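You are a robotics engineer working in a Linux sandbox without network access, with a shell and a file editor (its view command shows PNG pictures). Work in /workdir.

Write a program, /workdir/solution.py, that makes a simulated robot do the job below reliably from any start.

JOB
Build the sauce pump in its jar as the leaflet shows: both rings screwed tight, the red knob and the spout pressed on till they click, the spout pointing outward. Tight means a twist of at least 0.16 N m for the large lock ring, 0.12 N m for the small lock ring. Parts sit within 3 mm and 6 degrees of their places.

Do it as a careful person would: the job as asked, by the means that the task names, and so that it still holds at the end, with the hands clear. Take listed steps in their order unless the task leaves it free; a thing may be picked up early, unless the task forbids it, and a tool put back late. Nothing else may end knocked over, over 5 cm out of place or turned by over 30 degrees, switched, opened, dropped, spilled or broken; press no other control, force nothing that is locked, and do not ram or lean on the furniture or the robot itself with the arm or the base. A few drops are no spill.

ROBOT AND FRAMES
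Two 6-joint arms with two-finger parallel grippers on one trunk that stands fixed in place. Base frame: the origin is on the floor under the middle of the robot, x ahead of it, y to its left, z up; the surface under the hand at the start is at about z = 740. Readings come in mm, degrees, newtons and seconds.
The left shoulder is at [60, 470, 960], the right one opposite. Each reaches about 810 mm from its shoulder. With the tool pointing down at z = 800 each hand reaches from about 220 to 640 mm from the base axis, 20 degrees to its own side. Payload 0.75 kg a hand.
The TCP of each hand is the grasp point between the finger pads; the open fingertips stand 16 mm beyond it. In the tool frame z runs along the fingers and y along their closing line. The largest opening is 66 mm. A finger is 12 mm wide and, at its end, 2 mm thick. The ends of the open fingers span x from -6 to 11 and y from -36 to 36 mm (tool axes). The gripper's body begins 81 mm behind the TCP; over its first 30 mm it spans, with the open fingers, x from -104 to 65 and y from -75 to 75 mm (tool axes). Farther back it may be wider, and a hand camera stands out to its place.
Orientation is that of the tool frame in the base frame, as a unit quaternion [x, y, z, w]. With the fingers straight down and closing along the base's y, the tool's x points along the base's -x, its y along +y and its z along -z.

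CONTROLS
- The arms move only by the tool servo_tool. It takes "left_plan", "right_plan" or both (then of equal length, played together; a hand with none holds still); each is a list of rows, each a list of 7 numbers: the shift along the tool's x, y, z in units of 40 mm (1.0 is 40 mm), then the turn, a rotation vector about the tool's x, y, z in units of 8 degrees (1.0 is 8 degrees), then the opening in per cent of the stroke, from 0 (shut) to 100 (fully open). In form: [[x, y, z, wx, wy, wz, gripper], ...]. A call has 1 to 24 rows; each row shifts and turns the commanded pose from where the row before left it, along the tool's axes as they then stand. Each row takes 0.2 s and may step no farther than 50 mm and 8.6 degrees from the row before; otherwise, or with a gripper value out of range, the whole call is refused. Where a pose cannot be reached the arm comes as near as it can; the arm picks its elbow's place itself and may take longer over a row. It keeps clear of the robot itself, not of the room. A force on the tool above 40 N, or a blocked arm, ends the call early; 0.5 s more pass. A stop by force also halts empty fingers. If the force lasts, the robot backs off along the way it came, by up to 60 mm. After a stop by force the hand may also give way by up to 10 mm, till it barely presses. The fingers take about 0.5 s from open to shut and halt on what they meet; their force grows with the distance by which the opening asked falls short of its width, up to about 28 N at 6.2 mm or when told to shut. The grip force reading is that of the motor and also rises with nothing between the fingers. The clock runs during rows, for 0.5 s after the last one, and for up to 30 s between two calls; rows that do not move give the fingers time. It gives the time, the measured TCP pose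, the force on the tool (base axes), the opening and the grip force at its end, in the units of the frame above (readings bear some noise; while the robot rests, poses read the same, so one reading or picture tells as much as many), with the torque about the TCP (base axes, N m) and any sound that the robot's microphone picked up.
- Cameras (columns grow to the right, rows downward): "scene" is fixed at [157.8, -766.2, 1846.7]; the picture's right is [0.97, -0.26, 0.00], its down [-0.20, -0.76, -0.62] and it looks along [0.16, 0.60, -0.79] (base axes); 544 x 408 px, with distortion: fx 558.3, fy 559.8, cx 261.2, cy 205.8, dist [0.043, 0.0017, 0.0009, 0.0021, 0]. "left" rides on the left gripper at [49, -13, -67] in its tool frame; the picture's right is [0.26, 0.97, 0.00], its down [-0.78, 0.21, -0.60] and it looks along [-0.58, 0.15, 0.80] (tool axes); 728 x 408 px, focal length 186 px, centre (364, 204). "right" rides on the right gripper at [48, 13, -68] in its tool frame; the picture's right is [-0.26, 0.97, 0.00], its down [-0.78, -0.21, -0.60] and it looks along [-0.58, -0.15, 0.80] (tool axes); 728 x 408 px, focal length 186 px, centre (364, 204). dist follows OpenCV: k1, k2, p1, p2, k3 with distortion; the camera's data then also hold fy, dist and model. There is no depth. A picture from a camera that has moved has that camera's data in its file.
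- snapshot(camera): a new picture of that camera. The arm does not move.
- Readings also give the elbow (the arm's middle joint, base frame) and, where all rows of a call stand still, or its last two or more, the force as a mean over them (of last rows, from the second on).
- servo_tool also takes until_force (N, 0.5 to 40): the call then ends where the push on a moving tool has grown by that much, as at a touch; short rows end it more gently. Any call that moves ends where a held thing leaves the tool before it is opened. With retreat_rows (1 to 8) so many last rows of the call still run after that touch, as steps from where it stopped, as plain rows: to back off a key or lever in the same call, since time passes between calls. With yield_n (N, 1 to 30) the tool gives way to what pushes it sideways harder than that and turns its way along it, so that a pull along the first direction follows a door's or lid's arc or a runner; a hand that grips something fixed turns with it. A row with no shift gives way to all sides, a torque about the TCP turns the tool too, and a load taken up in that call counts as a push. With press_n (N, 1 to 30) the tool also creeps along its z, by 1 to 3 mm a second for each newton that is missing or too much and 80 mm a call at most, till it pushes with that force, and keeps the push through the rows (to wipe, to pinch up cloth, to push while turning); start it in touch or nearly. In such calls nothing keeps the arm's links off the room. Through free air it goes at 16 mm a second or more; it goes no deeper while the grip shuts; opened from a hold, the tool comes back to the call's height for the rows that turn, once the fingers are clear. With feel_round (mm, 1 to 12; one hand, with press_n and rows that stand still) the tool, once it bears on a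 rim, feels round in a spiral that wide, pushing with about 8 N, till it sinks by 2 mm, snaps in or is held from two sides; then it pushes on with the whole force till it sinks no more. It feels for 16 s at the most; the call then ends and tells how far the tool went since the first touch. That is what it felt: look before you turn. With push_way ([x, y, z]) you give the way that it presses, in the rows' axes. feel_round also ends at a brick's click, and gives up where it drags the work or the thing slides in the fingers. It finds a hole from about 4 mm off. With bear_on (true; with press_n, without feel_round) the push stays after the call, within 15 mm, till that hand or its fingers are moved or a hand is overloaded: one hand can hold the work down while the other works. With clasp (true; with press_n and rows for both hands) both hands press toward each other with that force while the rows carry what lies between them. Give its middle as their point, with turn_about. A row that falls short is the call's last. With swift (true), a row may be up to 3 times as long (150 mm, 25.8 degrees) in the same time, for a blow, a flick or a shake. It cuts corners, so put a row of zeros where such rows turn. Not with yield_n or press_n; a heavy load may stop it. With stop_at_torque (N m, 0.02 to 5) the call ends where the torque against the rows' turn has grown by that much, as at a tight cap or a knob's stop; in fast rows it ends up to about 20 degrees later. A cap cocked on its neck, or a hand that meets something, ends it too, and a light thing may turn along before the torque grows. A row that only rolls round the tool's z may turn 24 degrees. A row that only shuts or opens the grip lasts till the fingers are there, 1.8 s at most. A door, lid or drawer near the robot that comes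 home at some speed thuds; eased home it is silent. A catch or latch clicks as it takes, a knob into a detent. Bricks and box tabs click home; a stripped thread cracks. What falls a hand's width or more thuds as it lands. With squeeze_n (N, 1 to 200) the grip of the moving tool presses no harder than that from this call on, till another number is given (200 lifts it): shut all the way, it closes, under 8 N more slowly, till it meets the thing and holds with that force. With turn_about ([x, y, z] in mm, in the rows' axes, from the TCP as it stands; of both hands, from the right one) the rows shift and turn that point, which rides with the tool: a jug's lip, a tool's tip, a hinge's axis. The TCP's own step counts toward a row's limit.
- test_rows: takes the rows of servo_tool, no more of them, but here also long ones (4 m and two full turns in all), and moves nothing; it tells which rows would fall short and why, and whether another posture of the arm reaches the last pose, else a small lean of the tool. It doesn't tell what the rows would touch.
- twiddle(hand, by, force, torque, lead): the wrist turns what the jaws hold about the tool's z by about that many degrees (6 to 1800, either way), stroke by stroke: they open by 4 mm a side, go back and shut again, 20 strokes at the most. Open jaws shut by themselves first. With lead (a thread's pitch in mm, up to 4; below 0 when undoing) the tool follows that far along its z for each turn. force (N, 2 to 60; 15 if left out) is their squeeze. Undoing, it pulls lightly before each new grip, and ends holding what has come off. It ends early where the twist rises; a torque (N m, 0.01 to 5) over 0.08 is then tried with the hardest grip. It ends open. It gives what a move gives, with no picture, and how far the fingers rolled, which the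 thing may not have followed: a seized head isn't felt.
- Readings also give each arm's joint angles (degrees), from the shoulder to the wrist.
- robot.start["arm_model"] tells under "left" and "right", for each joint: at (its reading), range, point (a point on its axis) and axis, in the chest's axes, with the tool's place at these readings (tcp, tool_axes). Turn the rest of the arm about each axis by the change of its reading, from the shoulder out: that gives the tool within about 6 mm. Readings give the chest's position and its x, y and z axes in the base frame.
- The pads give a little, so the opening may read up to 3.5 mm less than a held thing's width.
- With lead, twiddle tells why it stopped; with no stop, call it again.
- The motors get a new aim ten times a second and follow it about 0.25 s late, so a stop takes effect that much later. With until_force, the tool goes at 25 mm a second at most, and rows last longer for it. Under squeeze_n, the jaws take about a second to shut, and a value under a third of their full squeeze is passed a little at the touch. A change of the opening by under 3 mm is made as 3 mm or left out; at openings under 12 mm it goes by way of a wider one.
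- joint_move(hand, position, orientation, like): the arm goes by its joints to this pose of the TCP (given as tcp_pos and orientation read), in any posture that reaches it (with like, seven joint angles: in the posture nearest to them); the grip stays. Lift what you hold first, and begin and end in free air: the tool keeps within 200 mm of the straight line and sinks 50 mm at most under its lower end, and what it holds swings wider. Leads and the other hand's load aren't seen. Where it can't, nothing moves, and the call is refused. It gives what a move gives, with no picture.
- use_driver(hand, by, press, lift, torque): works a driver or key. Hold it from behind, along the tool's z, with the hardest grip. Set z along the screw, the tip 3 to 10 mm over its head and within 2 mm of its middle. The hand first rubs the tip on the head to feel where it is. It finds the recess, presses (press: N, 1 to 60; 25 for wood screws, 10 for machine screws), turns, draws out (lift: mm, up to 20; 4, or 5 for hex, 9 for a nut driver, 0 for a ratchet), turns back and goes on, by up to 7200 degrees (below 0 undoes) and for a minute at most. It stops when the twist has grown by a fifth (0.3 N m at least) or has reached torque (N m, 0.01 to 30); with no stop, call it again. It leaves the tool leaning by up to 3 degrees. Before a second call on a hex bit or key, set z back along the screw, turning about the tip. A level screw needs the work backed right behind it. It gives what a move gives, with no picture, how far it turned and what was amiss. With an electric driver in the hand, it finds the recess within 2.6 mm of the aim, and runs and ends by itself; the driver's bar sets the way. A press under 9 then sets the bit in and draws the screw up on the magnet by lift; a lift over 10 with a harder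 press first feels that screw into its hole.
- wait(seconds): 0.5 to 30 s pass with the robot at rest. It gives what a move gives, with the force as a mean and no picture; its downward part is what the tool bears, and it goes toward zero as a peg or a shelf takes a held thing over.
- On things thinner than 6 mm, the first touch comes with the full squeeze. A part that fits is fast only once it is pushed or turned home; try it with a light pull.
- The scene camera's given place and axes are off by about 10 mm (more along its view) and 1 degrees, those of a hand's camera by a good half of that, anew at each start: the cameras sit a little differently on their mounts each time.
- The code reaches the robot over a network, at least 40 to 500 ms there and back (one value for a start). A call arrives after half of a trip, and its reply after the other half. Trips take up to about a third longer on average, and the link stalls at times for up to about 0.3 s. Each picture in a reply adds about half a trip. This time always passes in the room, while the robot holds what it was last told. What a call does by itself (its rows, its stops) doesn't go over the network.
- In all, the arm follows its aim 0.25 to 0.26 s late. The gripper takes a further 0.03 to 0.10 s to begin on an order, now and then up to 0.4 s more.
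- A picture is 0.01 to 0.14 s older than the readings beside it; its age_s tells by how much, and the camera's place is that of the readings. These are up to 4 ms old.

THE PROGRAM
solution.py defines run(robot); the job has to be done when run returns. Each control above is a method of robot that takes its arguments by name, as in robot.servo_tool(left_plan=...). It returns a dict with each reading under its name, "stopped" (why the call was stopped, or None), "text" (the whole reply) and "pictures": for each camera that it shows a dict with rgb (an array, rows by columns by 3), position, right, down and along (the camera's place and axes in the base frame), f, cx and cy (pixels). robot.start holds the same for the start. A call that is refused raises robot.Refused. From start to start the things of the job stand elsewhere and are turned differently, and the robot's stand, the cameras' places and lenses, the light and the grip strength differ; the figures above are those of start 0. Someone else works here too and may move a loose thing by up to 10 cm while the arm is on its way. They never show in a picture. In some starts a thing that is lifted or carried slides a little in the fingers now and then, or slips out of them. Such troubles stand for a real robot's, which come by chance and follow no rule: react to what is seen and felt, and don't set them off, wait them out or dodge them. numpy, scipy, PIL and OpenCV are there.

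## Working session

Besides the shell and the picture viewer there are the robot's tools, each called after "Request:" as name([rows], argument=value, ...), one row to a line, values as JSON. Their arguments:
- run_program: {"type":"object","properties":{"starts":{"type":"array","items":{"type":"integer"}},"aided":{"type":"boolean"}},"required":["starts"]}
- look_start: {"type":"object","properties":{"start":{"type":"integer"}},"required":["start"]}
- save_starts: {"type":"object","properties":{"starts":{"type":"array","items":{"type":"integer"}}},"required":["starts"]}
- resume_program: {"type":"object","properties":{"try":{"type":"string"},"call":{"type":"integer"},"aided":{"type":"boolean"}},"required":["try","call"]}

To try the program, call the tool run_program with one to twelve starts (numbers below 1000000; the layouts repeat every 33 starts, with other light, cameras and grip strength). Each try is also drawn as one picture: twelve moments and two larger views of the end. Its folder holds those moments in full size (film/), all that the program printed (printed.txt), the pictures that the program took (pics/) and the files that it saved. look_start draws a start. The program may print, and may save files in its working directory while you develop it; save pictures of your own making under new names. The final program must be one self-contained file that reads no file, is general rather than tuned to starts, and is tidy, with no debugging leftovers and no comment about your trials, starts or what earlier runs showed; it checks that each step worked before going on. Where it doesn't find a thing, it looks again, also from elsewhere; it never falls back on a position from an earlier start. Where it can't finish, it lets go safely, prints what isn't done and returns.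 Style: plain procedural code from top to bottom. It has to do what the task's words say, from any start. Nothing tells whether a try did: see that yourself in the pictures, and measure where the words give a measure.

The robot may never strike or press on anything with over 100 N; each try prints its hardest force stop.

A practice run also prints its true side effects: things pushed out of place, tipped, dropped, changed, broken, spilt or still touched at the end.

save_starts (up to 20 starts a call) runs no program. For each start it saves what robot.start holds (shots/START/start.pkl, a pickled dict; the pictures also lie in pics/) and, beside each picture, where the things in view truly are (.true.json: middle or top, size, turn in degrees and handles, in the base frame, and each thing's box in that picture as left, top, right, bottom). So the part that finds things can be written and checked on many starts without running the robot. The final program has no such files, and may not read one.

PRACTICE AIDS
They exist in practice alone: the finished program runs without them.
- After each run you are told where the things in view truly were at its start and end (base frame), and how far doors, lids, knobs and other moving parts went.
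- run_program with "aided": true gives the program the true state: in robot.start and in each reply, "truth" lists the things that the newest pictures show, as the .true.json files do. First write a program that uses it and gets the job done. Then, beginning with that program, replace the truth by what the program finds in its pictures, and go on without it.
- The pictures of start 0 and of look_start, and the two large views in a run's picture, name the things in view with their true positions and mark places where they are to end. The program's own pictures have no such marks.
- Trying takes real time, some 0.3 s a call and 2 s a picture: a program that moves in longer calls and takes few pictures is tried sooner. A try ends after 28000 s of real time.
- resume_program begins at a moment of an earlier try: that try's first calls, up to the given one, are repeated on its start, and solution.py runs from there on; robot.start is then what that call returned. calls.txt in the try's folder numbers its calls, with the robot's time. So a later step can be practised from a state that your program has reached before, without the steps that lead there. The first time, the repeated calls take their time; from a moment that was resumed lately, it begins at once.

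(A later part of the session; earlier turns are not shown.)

```bash
cd /workdir; wc -l src/*; ls dev; ls runs | tail -12
```

```text
   174 src/a_kin.py
   103 src/a_shapes.py
   161 src/b_cam.py
    79 src/c_calib.py
   199 src/d_move.py
   219 src/e_plan.py
   249 src/f_find.py
   273 src/g_hand.py
   118 src/h_jar.py
   490 src/i_build.py
  2065 total
absent.py
aid.py
ba.py
build.sh
dimfit.py
e1.py
e10.py
e11.py
e12.py
e13.py
e14.py
e15.py
e16.py
e17.py
e18.py
e19.py
e2.py
e20.py
e21.py
e3.py
e4.py
e5.py
e6.py
e7.py
e8.py
e9.py
ed.py
fin.py
fitkin.py
gates.py
hist.py
inhand.py
ins.py
joints.py
layouts.py
lg.sh
lib0.py
lib1.py
moved.py
offl.py
par.sh
peek.py
peek2.py
prep.py
prep2.py
rec.py
res.sh
rows.py
show.py
sim.py
slide.py
slips.py
t1.py
t10.py
t11.py
t12.py
t13.py
t14.py
t2.py
t20.py
t21.py
t22.py
t23.py
t24.py
t25.py
t26.py
t27.py
t28.py
t29.py
t3.py
t30.py
t31.py
t32.py
t33.py
t34.py
t35.py
t36.py
t37.py
t38.py
t39.py
t4.py
t40.py
t41.py
t42.py
t43.py
t44.py
t45.py
t46.py
t47.py
t48.py
t49.py
t5.py
t50.py
t51.py
t6.py
t7.py
t8.py
t9.py
tq.py
tr.py
wrap.py
zoom.py
041_start100
041_start104
041_start106
041_start99
042_start101
042_start103
042_start105
042_start107
042_start110
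042_start111
042_start117
042_start120
```

```bash
cd /workdir; cat src/i_build.py
```

```text
# ---------------------------------------------------------------- building

BODY_IN_JAR, ROD_TOP = 16.0, 197.5
# The steps of the leaflet. For each part, on the pump body: its tube, the heights at which it has to find
# its way in, the height at which it is let go and the height at which it ends.
STEPS = {
    "body": (0, [96], 0, 0),
    "large ball": (LARGE_TUBE, [TUBE_TOP], 136, 15.5),
    "small ball": (SMALL_TUBE, [TUBE_TOP], 136, 85),
    "spring": (LARGE_TUBE, [TUBE_TOP], 112, 37.5),
    "rod": (LARGE_TUBE, [TUBE_TOP], 84, 82.5),
    "lid": (0, [ROD_TOP, TUBE_TOP - 5, 97], 90, 90),
    "bush": (LARGE_TUBE, [ROD_TOP, TUBE_TOP], 124.7, 124.7),
    "large ring": (LARGE_TUBE, [ROD_TOP, 136], 119, 112),
    "small ring": (SMALL_TUBE, [TUBE_TOP], 119, 112),
    "first collar": (LARGE_TUBE, [ROD_TOP], 148.5, 147.5),
    "second collar": (LARGE_TUBE, [ROD_TOP], 158.8, 157.8),
    "spout": (SMALL_TUBE, [TUBE_TOP], 122, 116),
    "knob": (LARGE_TUBE, [ROD_TOP], 190, 186),
}
TIGHT = {"large ring": 0.16, "small ring": 0.12}
# Where the parts that click are gripped to be pressed on: the height on the part and the headings of the hand.
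PRESSED = {"spout": (26, (0, 180)), "knob": (10, range(0, 360, 30))}
ROOMY = ("body", "large ball", "small ball")
ON_ROD = ("bush", "first collar", "second collar", "knob")


def pump_frame():
    return places["body"] if "body" in built else places["jar"] @ upright(0, 0, BODY_IN_JAR)


def station_of(name, height, yaw=0.0):
    """The pose of a part on its way in; over the rod it follows the rod's top, which has some play."""
    pose = pump_frame() @ upright(STEPS[name][0], 0, height, yaw)
    if name in ON_ROD and height > ROD_TOP - 25:
        pose[:2, 3] = apply(places["rod"], [0, 0, 115])[:2]
    if name == "lid" and height < 110:
        pose = upright(*places["jar"][:2, 3], pose[2, 3], yaw_of(pose) + wrap(2 * (yaw_of(places["jar"]) - yaw_of(pose))) / 2)
    return pose


def height_of(name):
    return places[name][2, 3] - pump_frame()[2, 3]


def yaw_on_pump(pose):
    return wrap(yaw_of(pose) - yaw_of(pump_frame()))


def pump_shape(*more):
    """The tubes and what sits fast on them as one shape in the pump's frame, and the names of these parts."""
    names = [name for name in built if name in ("body", "bush", *TIGHT, *more)] or ["jar"]
    joined = {"solids": [], "sides": [], "lines": []}
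    for name in names:
        pose = inverse(pump_frame()) @ places[name]
        joined["lines"] += [apply(pose, line) for line in SHAPES[name]["lines"]]
        for key in ("solids", "sides"):
            joined[key] += [solid(*(apply(pose, ring) for ring in piece["rings"])) for piece in SHAPES[name][key]]
    return make_shape(**joined), names


def refit_pump(views, shift):
    """Corrects the place of the jar and of all that is in it; returns the share of its edges that were found, and their number."""
    found = []
    for (shape, names), spread, search in ((pump_shape("lid"), shift, 14), (pump_shape(), 1, 0)):
        before = pump_frame()
        frame = upright(*before[:2, 3], state["table"] + BODY_IN_JAR, yaw_of(before)) if search else before
        correction, share, count = fit_edges(shape, [frame] * len(views), views, [spread, spread, 0.5, 0, 0, spread / 80], names, search)
        for name in ["jar", *built]:
            places[name] = frame @ correction @ inverse(before) @ places[name]
            for view in views:
                view["things"][name] = places[name], SHAPES[name]["solids"]
        found.append((share, count))
        log('   pump', ps(pump_frame()), 'moved', correction[:3, 3], 'share %.2f n %d' % (share, count))  #dev
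    return found[0]


def viewpoint(hand, pose):
    """A pose near the given one from which the camera sees the pump past the load."""
    arm, found = arms[hand], [(0, pose)]
    side, points, (shape, names) = unit(pose[:3, 1] * [1, 1, 0]), obstacles(), pump_shape()
    for ahead, aside in ((20, 0), (35, 0), (15, 45), (15, -45), (0, 90), (0, -90)):
        tool = shifted(pose, ahead * np.cross(side, UP) + aside * side + 6 * UP)
        if reach_margin(hand, tool) > 1 and room(hand, tool, arm["width"], points) > 5:
            things = {name: (tool @ arm["grip"] if name == arm["load"] else place, SHAPES[name]["solids"]) for name, place in places.items()}
            view = {**state["view"], "tool": tool, "pose": tool @ arm["mount"], "width": arm["width"], "things": things}
            found.append((len(visible_edges(shape, pump_frame(), view, names)) / (1 + abs(aside) / 70 + ahead / 200), tool))
    return max(found, key=lambda item: item[0])[1]


def feel_in(hand):
    """Lets the hand feel round for the opening under its load."""
    way = true_pose(hand)[:3, :3].T @ -UP
    take_readings(state["robot"].servo_tool(**{hand + "_plan": [[0.0] * 7] * 4}, press_n=7, feel_round=4, push_way=way.tolist()))
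    forget_command(hand)


def take_aim(hand, name, yaw):
    """Brings the held part over its place, while the camera checks how it is held and where the pump stands."""
    gate, views = STEPS[name][1][0], []
    go(hand, viewpoint(hand, tool_for(hand, station_of(name, gate + HOVER, yaw))))
    for shift in (3, 1):
        holds(hand)
        views.append(look(hand))
        refit_load(hand, views[-1])
        if shift > 1 or name != "lid":
            share, count = refit_pump(views, shift)
            if count > 30 and share < (0.13 if built else 0.33):
                state["lost"]["jar"] = places["jar"]
                raise RuntimeError("the jar is not where it was")
        if name in ON_ROD:
            refit("rod", views, [0.6, 0.6, 0.5, 0.02, 0.02, 0] if name == "bush" else [0.6, 0.6, 0.5, 0.006, 0.006, 0], 8)
        move(hand, tool_for(hand, station_of(name, gate + 11 + 2 * shift, yaw)), stride=15)


def insert(hand, name, yaw):
    """Lowers the held part, past each edge on its way, to where it is let go; False if it sticks."""
    _, gates, release, _ = STEPS[name]
    TAG[0] = 'put ' + name  #dev
    take_aim(hand, name, yaw)
    tip = arms[hand]["grip"][:3, 3]
    for gate in gates:
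        settle(hand, tool_for(hand, station_of(name, gate + 5, yaw)), tip, 1.5 if name in ROOMY else 0.6, (4,) if gate == gates[0] else (14, 5))
        say_gate(name, hand, gate)  #dev
        holds(hand)
        if release > gate:
            return True
        move(hand, aim_at(hand, tool_for(hand, station_of(name, max(gate - 10, release), yaw)), tip), stride=7, force=0 * UP)
        log('   past gate %.1f' % height_of(name), arms[hand]["force"])  #dev
        if gate - release > 8 and height_of(name) > gate - 3.5:
            feel_in(hand)
            log('   felt %.1f' % height_of(name), arms[hand]["force"]); say_truth(name)  #dev
            if height_of(name) > gate - 3:
                return False
    if name == "lid":
        return work_in(hand)
    for force in (1, 4):
        move(hand, aim_at(hand, tool_for(hand, station_of(name, release, yaw)), tip), stride=9, force=-force * UP)
        log('   down %.1f' % height_of(name), arms[hand]["force"]); say_truth(name)  #dev
        if height_of(name) < release + 3:
            return True
    return name in PRESSED or height_of(name) < release + 6


def work_in(hand):
    """Stirs the lid round on the jar's rim, with a light push, till its lip is in all round."""
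    seat = STEPS["lid"][3]
    for attempt in range(4):
        if attempt % 2:
            feel_in(hand)
        else:
            middle, angles = station_of("lid", height_of("lid")), np.arange(1, 21) * np.pi / 5
            sizes = np.minimum(np.minimum(angles, angles[-1] - angles) / 1.9, 1)
            move(hand, *(tool_for(hand, middle @ upright(5 * size * np.cos(angle), 5 * size * np.sin(angle), 0, 0.07 * size * np.sin(1.5 * angle)))
                         for size, angle in zip(sizes, angles)), stride=10, force=np.array([0.01, 0, -4]))
        move(hand, aim_at(hand, tool_for(hand, station_of("lid", seat)), arms[hand]["grip"][:3, 3]), stride=7, force=-3 * UP)
        log('   worked %.1f' % height_of("lid"), arms[hand]["force"]); say_truth("lid")  #dev
        if height_of("lid") < seat + 2:
            return True
    return height_of("lid") < seat + 4


def press_home(hand):
    """Pushes the held part down, harder and harder, till it clicks."""
    start, name = true_pose(hand), arms[hand]["load"]
    for force in (6, 12, 16, 20, 23, 26, 29):
        if name in state["clicked"] or move(hand, shifted(start, (true_pose(hand) - start)[2, 3] * UP), force=-force * UP):
            break
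        log('   pushed', force, state["reply"].get("heard"), height_of(name), arms[hand]["force"])  #dev
    move(hand, shifted(start, (true_pose(hand) - start)[2, 3] * UP), force=0 * UP)


# ---------------------------------------------------------------- checking each step

def seat_of(name, yaw=0.0):
    """Where a part should be by now: the rings and the spout rest higher till they are made fast."""
    return station_of(name, STEPS[name][3] + 6 * (name in ("spout", *TIGHT) and name not in built), yaw)


def sits(name, slack):
    """Whether the part, as it was last seen, is in its place and no higher than by the slack."""
    off = places[name][:3, 3] - seat_of(name)[:3, 3]
    return np.hypot(*off[:2]) < 6 and -6.5 < off[2] < slack and tilt_of(places[name]) < 8


def two_views(hand):
    """Pictures from where the hand has drawn back to, and from a little farther on."""
    views, pose = [look(hand)], true_pose(hand)
    move(hand, raised(hand, shifted(pose, 45 * unit(np.cross(pose[:3, 1], UP))), pose[2, 3] + 10))
    return views + [look(hand)]


def seen_on_pump(name, views):
    """Corrects the place of a part on the pump; False if it does not show there."""
    refit_pump(views, 2)
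    before, spread = places[name], [0.7, 0.7, 4, 0.015, 0.015, 0 if name in ROUND else 0.01 if name == "lid" else 0.06]
    share = refit(name, views, [2, 2, 3, 0.02, 0.02, 0.03] if name == "body" else spread)
    log('   SEAT', name, '%.1f' % (places[name][2, 3] - seat_of(name)[2, 3]), 'tilt %.1f' % tilt_of(places[name]), 'share %.2f' % share, 'yaw %.1f' % np.degrees(yaw_on_pump(places[name]))); say_truth(name, 'jar', 'body')  #dev
    if share < 0.24:
        places[name] = before
    return share >= 0.24


def seen_inside(name):
    """Looks straight down a tube, where a ball or the spring shows much darker than the rim."""
    top, points = station_of(name, TUBE_TOP)[:3, 3], obstacles()
    hand = nearest_hand(top)
    eye = arms[hand]["mount"][:3, 3]
    pose = min((make_pose(top + 112 * UP - rotation @ eye, rotation) for rotation in map(pointing, ANY)),
               key=lambda pose: pose_cost(hand, pose, 0, arms[hand]["width"], points))
    TAG[0] = 'peek ' + name  #dev
    make_way(hand)
    go(hand, pose)
    settle(hand, pose, eye, 2)
    view = look(hand)
    refit_pump([view], 2)
    rim = apply(station_of(name, TUBE_TOP), circle(16.4 if STEPS[name][0] == LARGE_TUBE else 10.2, 0))
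    rim, inside = (sample(tones(view), project(view, points)[None])[0, :, 0]
                   for points in (rim, apply(seat_of(name), SHAPES[name]["corners"] * [0.85, 0.85, 0.8])))
    log('   INSIDE', name, np.percentile(inside, [25, 50]) - np.median(rim)); say_truth(name)  #dev
    return np.percentile(inside, 25) < np.median(rim) - 1.1


# ---------------------------------------------------------------- the steps

def make_reachable(name, onward):
    """Moves a part, or what stands in its way, so that it can be taken better; False if nothing can be moved."""
    log('RELAY', name)  #dev
    return (any(park(name, between=between, onward=onward) for between in (name in ROUND, name not in ROUND))
            or park(name, between=True) or any(map(park, loose_neighbours(name, 38))) or park(name))


def take(name):
    """Picks a part up so that it can go to its place, by way of free spots if need be; returns the hand and its yaw there."""
    _, gates, release, _ = STEPS[name]
    angles = ANY if name in ROUND else {"body": (0, 180), "lid": (0,), "spout": range(-75, 76, 15)}[name]
    state["leeway"] = 0
    for _ in range(8):
        onward = turns_of(station_of(name, release), angles), gates[0] - release
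        way = plan(name, places[name], *onward)
        if way["cost"] < np.inf:
            if pick(name, way):
                return way["hand"], yaw_on_pump(way["goal"])
        elif not make_reachable(name, onward):
            if state["leeway"]:
                break
            state["leeway"] = 4
    raise RuntimeError("the %s cannot be picked up" % name)


def place(name):
    """Takes a part and leaves it in its place on the pump."""
    slack = 2.8 if name == "lid" else 6.5
    if not built:
        place_jar()
    if not sits(name, slack):
        hand, yaw = take(name)
        if not insert(hand, name, yaw):
            lift_clear(hand)
            if not insert(hand, name, yaw):
                raise RuntimeError("the %s does not go in" % name)
        if name == "knob":
            press_home(hand)
        let_go(hand)
        places[name] = seat_of(name, yaw)
        if not (seen_inside(name) if name in ENCLOSED else seen_on_pump(name, two_views(hand))):
            lose(name)
            raise RuntimeError("the %s does not show in its place" % name)
    if not sits(name, slack):
        raise RuntimeError("the %s does not sit right" % name)
    if name == "body":
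        places[name] = upright(*places[name][:3, 3], yaw_of(places[name]))
    elif name != "rod":
        places[name] = seat_of(name, yaw_on_pump(places[name]))
    built.append(name)


def free_arc(hand, name, point, opening):
    """The hand upright over the point at the start of its widest free turn, and that turn in degrees."""
    points, start = obstacles(name, "body"), make_pose(point, pointing(0))
    start = start @ upright(0, 0, 0, np.radians(-160) - readings_for(hand, start)[5])
    best, run = (start, 0), 0
    for angle in range(0, 321, 10):
        pose = start @ upright(0, 0, 0, np.radians(angle))
        run = run + 10 if reach_margin(hand, shifted(pose, 30 * UP)) > 0 and room(hand, pose, opening, points) > -3 else 0
        best = max(best, (pose @ upright(0, 0, 0, np.radians(10 - run)), run - 10), key=lambda found: found[1])
    return best


def stroke(hand, name, arc):
    """Turns a ring by up to the arc and rolls back open; returns how far it turned and whether it took the full twist."""
    before = arms[hand]["joints"][5]
    if abs(set_opening(hand, 0, squeeze_n=20) - GRIPS[name][1]) > 5:
        raise RuntimeError("the %s is not between the fingers" % name)
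    rest = state["reply"][hand + "_moment"][2]  #dev
    stopped = roll(hand, arc, 16, stop_at_torque=1.4 * TIGHT[name])
    log('   stroke %.0f' % np.degrees(arms[hand]["joints"][5] - before), stopped, 'moment', rest, state["reply"][hand + "_moment"], arms[hand]["force"], arms[hand]["width"]); say_truth(name, 'jar')  #dev
    tight = False
    for _ in range(8 if stopped else 0):
        roll(hand, 1.5, 1)
        log('   more %.1f' % np.degrees(arms[hand]["joints"][5] - before), state["reply"][hand + "_moment"])  #dev
        tight = state["reply"][hand + "_moment"][2] > TIGHT[name] + 0.14
        if tight:
            break
    turned = np.degrees(arms[hand]["joints"][5] - before)
    set_opening(hand, GRIPS[name][1] + 10)
    roll(hand, -turned, 23)
    return turned, tight


def screw(name):
    """Turns a ring down stroke by stroke until it takes well over the twist that counts as tight."""
    opening, height, rise = {"large ring": (57, 142, 85), "small ring": (43, 133, 45)}[name]
    hand = nearest_hand(places[name][:3, 3])
    start, arc = free_arc(hand, name, station_of(name, height)[:3, 3], opening)
    TAG[0] = 'screw ' + name; log('SCREW', name, hand, arc)  #dev
    if arc < 40:
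        raise RuntimeError("there is no room to turn the %s" % name)
    make_way(hand)
    arms[hand]["opening"] = opening
    go(hand, raised(hand, start, start[2, 3] + rise))
    move(hand, shifted(start, 35 * UP), stride=15)
    refit_pump([look(hand)], 2)
    start[:3, 3] = station_of(name, height)[:3, 3]
    total, stops = 0, 0
    for count in range(1700 // arc + 2):
        settle(hand, start, 0 * UP, 1.3, () if count else (20, 6))
        turned, tight = stroke(hand, name, arc)
        total, stops = total + turned, stops + 1 if tight else 0
        # A stop that comes before the thread can have ended is tried once more.
        if stops >= (2 if total < 900 else 1):
            break
    back_off(hand, rise)
    places[name] = seat_of(name)
    log('   total %.0f' % total)  #dev
    down = seen_on_pump(name, two_views(hand)) and sits(name, 4.7)
    places[name] = seat_of(name)
    if not stops or not (down or total > 900):
        raise RuntimeError("the %s does not get tight" % name)


def press_on(name):
    """Takes the loose spout or knob from above, turns it the right way and presses it on."""
    (height, headings), width = PRESSED[name], GRIPS[name][1]
    goal, points, ways = station_of(name, height_of(name), 0 if name == "spout" else yaw_on_pump(places[name])), obstacles(name), []
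    for hand in HANDS:
        for heading, lean in [(heading, lean) for heading in headings for lean in (0, 12, -12, 24, -24)]:
            grasp = grasp_at([0, 0, height], pointing(heading, lean))
            cost = sum(pose_cost(hand, pose @ grasp, hover_rise(name, pose, grasp) - 8, width + 14, points) for pose in (places[name], goal))
            ways.append((cost + abs(lean) / 5, hand, grasp))
    cost, hand, grasp = min(ways, key=lambda way: way[0])
    TAG[0] = 'press ' + name; log('PRESS', name, hand, cost, ps(goal @ grasp))  #dev
    if cost == np.inf:
        state["leeway"] += 2
        raise RuntimeError("the %s cannot be taken from above" % name)
    make_way(hand)
    rise, arms[hand]["opening"] = hover_rise(name, goal, grasp) - 6, min(width + 27, STROKE)
    go(hand, shifted(places[name] @ grasp, rise * UP))
    views = [look(hand)]
    refit_pump(views, 2)
    refit(name, views, [1, 1, 1.5, 0.03, 0.03, 0.06 * (name == "spout")])
    settle(hand, places[name] @ grasp, within=0.8, heights=(0.65 * rise, 0.33 * rise, 5))
    grip(hand, name, grasp, width)
    refit_load(hand, look(hand))
    if name == "spout":
        move(hand, tool_for(hand, station_of(name, height_of(name))), stride=8, force=-2 * UP)
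    press_home(hand)
    let_go(hand)
    places[name] = seat_of(name, yaw_on_pump(places[name]))
    seen_on_pump(name, two_views(hand))
    if name not in state["clicked"]:
        raise RuntimeError("the %s has not clicked" % name)
    if name == "spout" and abs(yaw_on_pump(places[name])) > np.radians(4.5):
        raise RuntimeError("the spout does not point outward")


# ---------------------------------------------------------------- after a mishap

def put_aside(hand):
    """Sets the load down on a free spot, as it is held."""
    name, points = arms[hand]["load"], obstacles()
    for poses in islice(free_spots(name), 40):
        costs = [putting_cost(hand, name, tool_for(hand, pose), 4, arms[hand]["span"], points) for pose in poses]
        if min(costs) < np.inf:
            return set_down(hand, poses[np.argmin(costs)])
    raise RuntimeError("there is no place to set the %s down" % name)


def free_hands():
    """Sets down what the hands still hold, and draws them back."""
    for hand in HANDS:
        arm, name = arms[hand], arms[hand]["load"]
        if name and name not in built:
            set_opening(hand, 0)
            if in_fingers(hand):
                lift_clear(hand)
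                refit_load(hand, look(hand))
                put_aside(hand)
            else:
                lose(name)
        arm["load"] = None
        if not arm["opening"]:
            set_opening(hand, arm["width"] + 11, rows=2)
        if room(hand, true_pose(hand), arm["width"], obstacles()) < 20 or true_pose(hand)[2, 3] < state["table"] + 150:
            back_off(hand, 70)


def find_jar_again():
    """Finds the jar after it has been moved; what is in it has gone along."""
    height = 260 if built else 165
    if refit_pump(views_round(middle_of("jar"), height), 3)[0] < (0.27 if built else 0.42):
        before = places["jar"]
        search("jar", middle_of("jar"), height)
        if np.cos(yaw_of(places["jar"]) - yaw_of(before)) < 0:
            places["jar"] = places["jar"] @ upright(0, 0, 0, np.pi)
        for name in built:
            places[name] = places["jar"] @ inverse(before) @ places[name]


def find_again(name, last):
    """Finds a thing that has gone astray; a part that was last over its place may have dropped into it."""
    if name in places:
        return find_jar_again()
    if "jar" in places and name == list(STEPS)[len(built)] and np.linalg.norm((seat_of(name) - last)[:2, 3]) < 50:
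        places[name] = seat_of(name, yaw_on_pump(last))
        if (seen_inside(name) if name in ENCLOSED else seen_on_pump(name, views_round(middle_of(name), 165))) and sits(name, 12):
            return
        del places[name]
    search(name, middle_of(name, last))


def persist(step, *arguments):
    """Does a step; after a mishap it frees the hands, finds what has gone astray and starts the step over."""
    for attempt in range(6):
        try:
            if attempt:
                free_hands()
            for name, last in list(state["lost"].items()):
                find_again(name, last)
                del state["lost"][name]
            return step(*arguments)
        except (RuntimeError, state["robot"].Refused) as trouble:
            print(trouble)
            log('TROUBLE', trouble)  #dev
    raise RuntimeError("too many mishaps")


# ---------------------------------------------------------------- the job

def look_round(robot):
    """Calibrates the hand cameras and finds the parts, the mat and what else stands on it."""
    start_arms(robot)
    views = [view_of(hand, robot.start["pictures"][hand]) for hand in HANDS] + survey(FIRST_SURVEY)
    if calibrate(views) < 600:
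        views += survey(FIRST_SURVEY[::-1])
        calibrate(views)
    views += survey(SECOND_SURVEY)
    guesses = find_parts(views)
    state["table"] = np.median([pose[2, 3] for name, pose in places.items() if name != "spout"])
    find_clutter(views)
    state["lost"] = {name: pose for name, pose in guesses.items() if name != "drying block"}
    if state["lost"]:
        persist(find_clutter, views)
    for name in places: log('FOUND', name, ps(places[name])); say_truth(name)  #dev
    checkpoint('survey')  #dev


def run(robot):
    to_do = list(STEPS)
    try:
        look_round(robot)
        for name in STEPS:
            persist(place, name)
            if name in TIGHT:
                persist(screw, name)
            if name in PRESSED and (name == "spout" or name not in state["clicked"]):
                persist(press_on, name)
            to_do.remove(name)
            checkpoint(name)  #dev
    except Exception as trouble:
        log(_tb.format_exc())  #dev
        print("Stopped (%s). Not fitted: %s." % (trouble, ", ".join(to_do)))
        for _ in range(2):
            with suppress(Exception):
                free_hands()
    for hand in HANDS:
        with suppress(Exception):
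            go(hand, home_pose(hand))
    if not to_do:
        print("The pump is built.")
```

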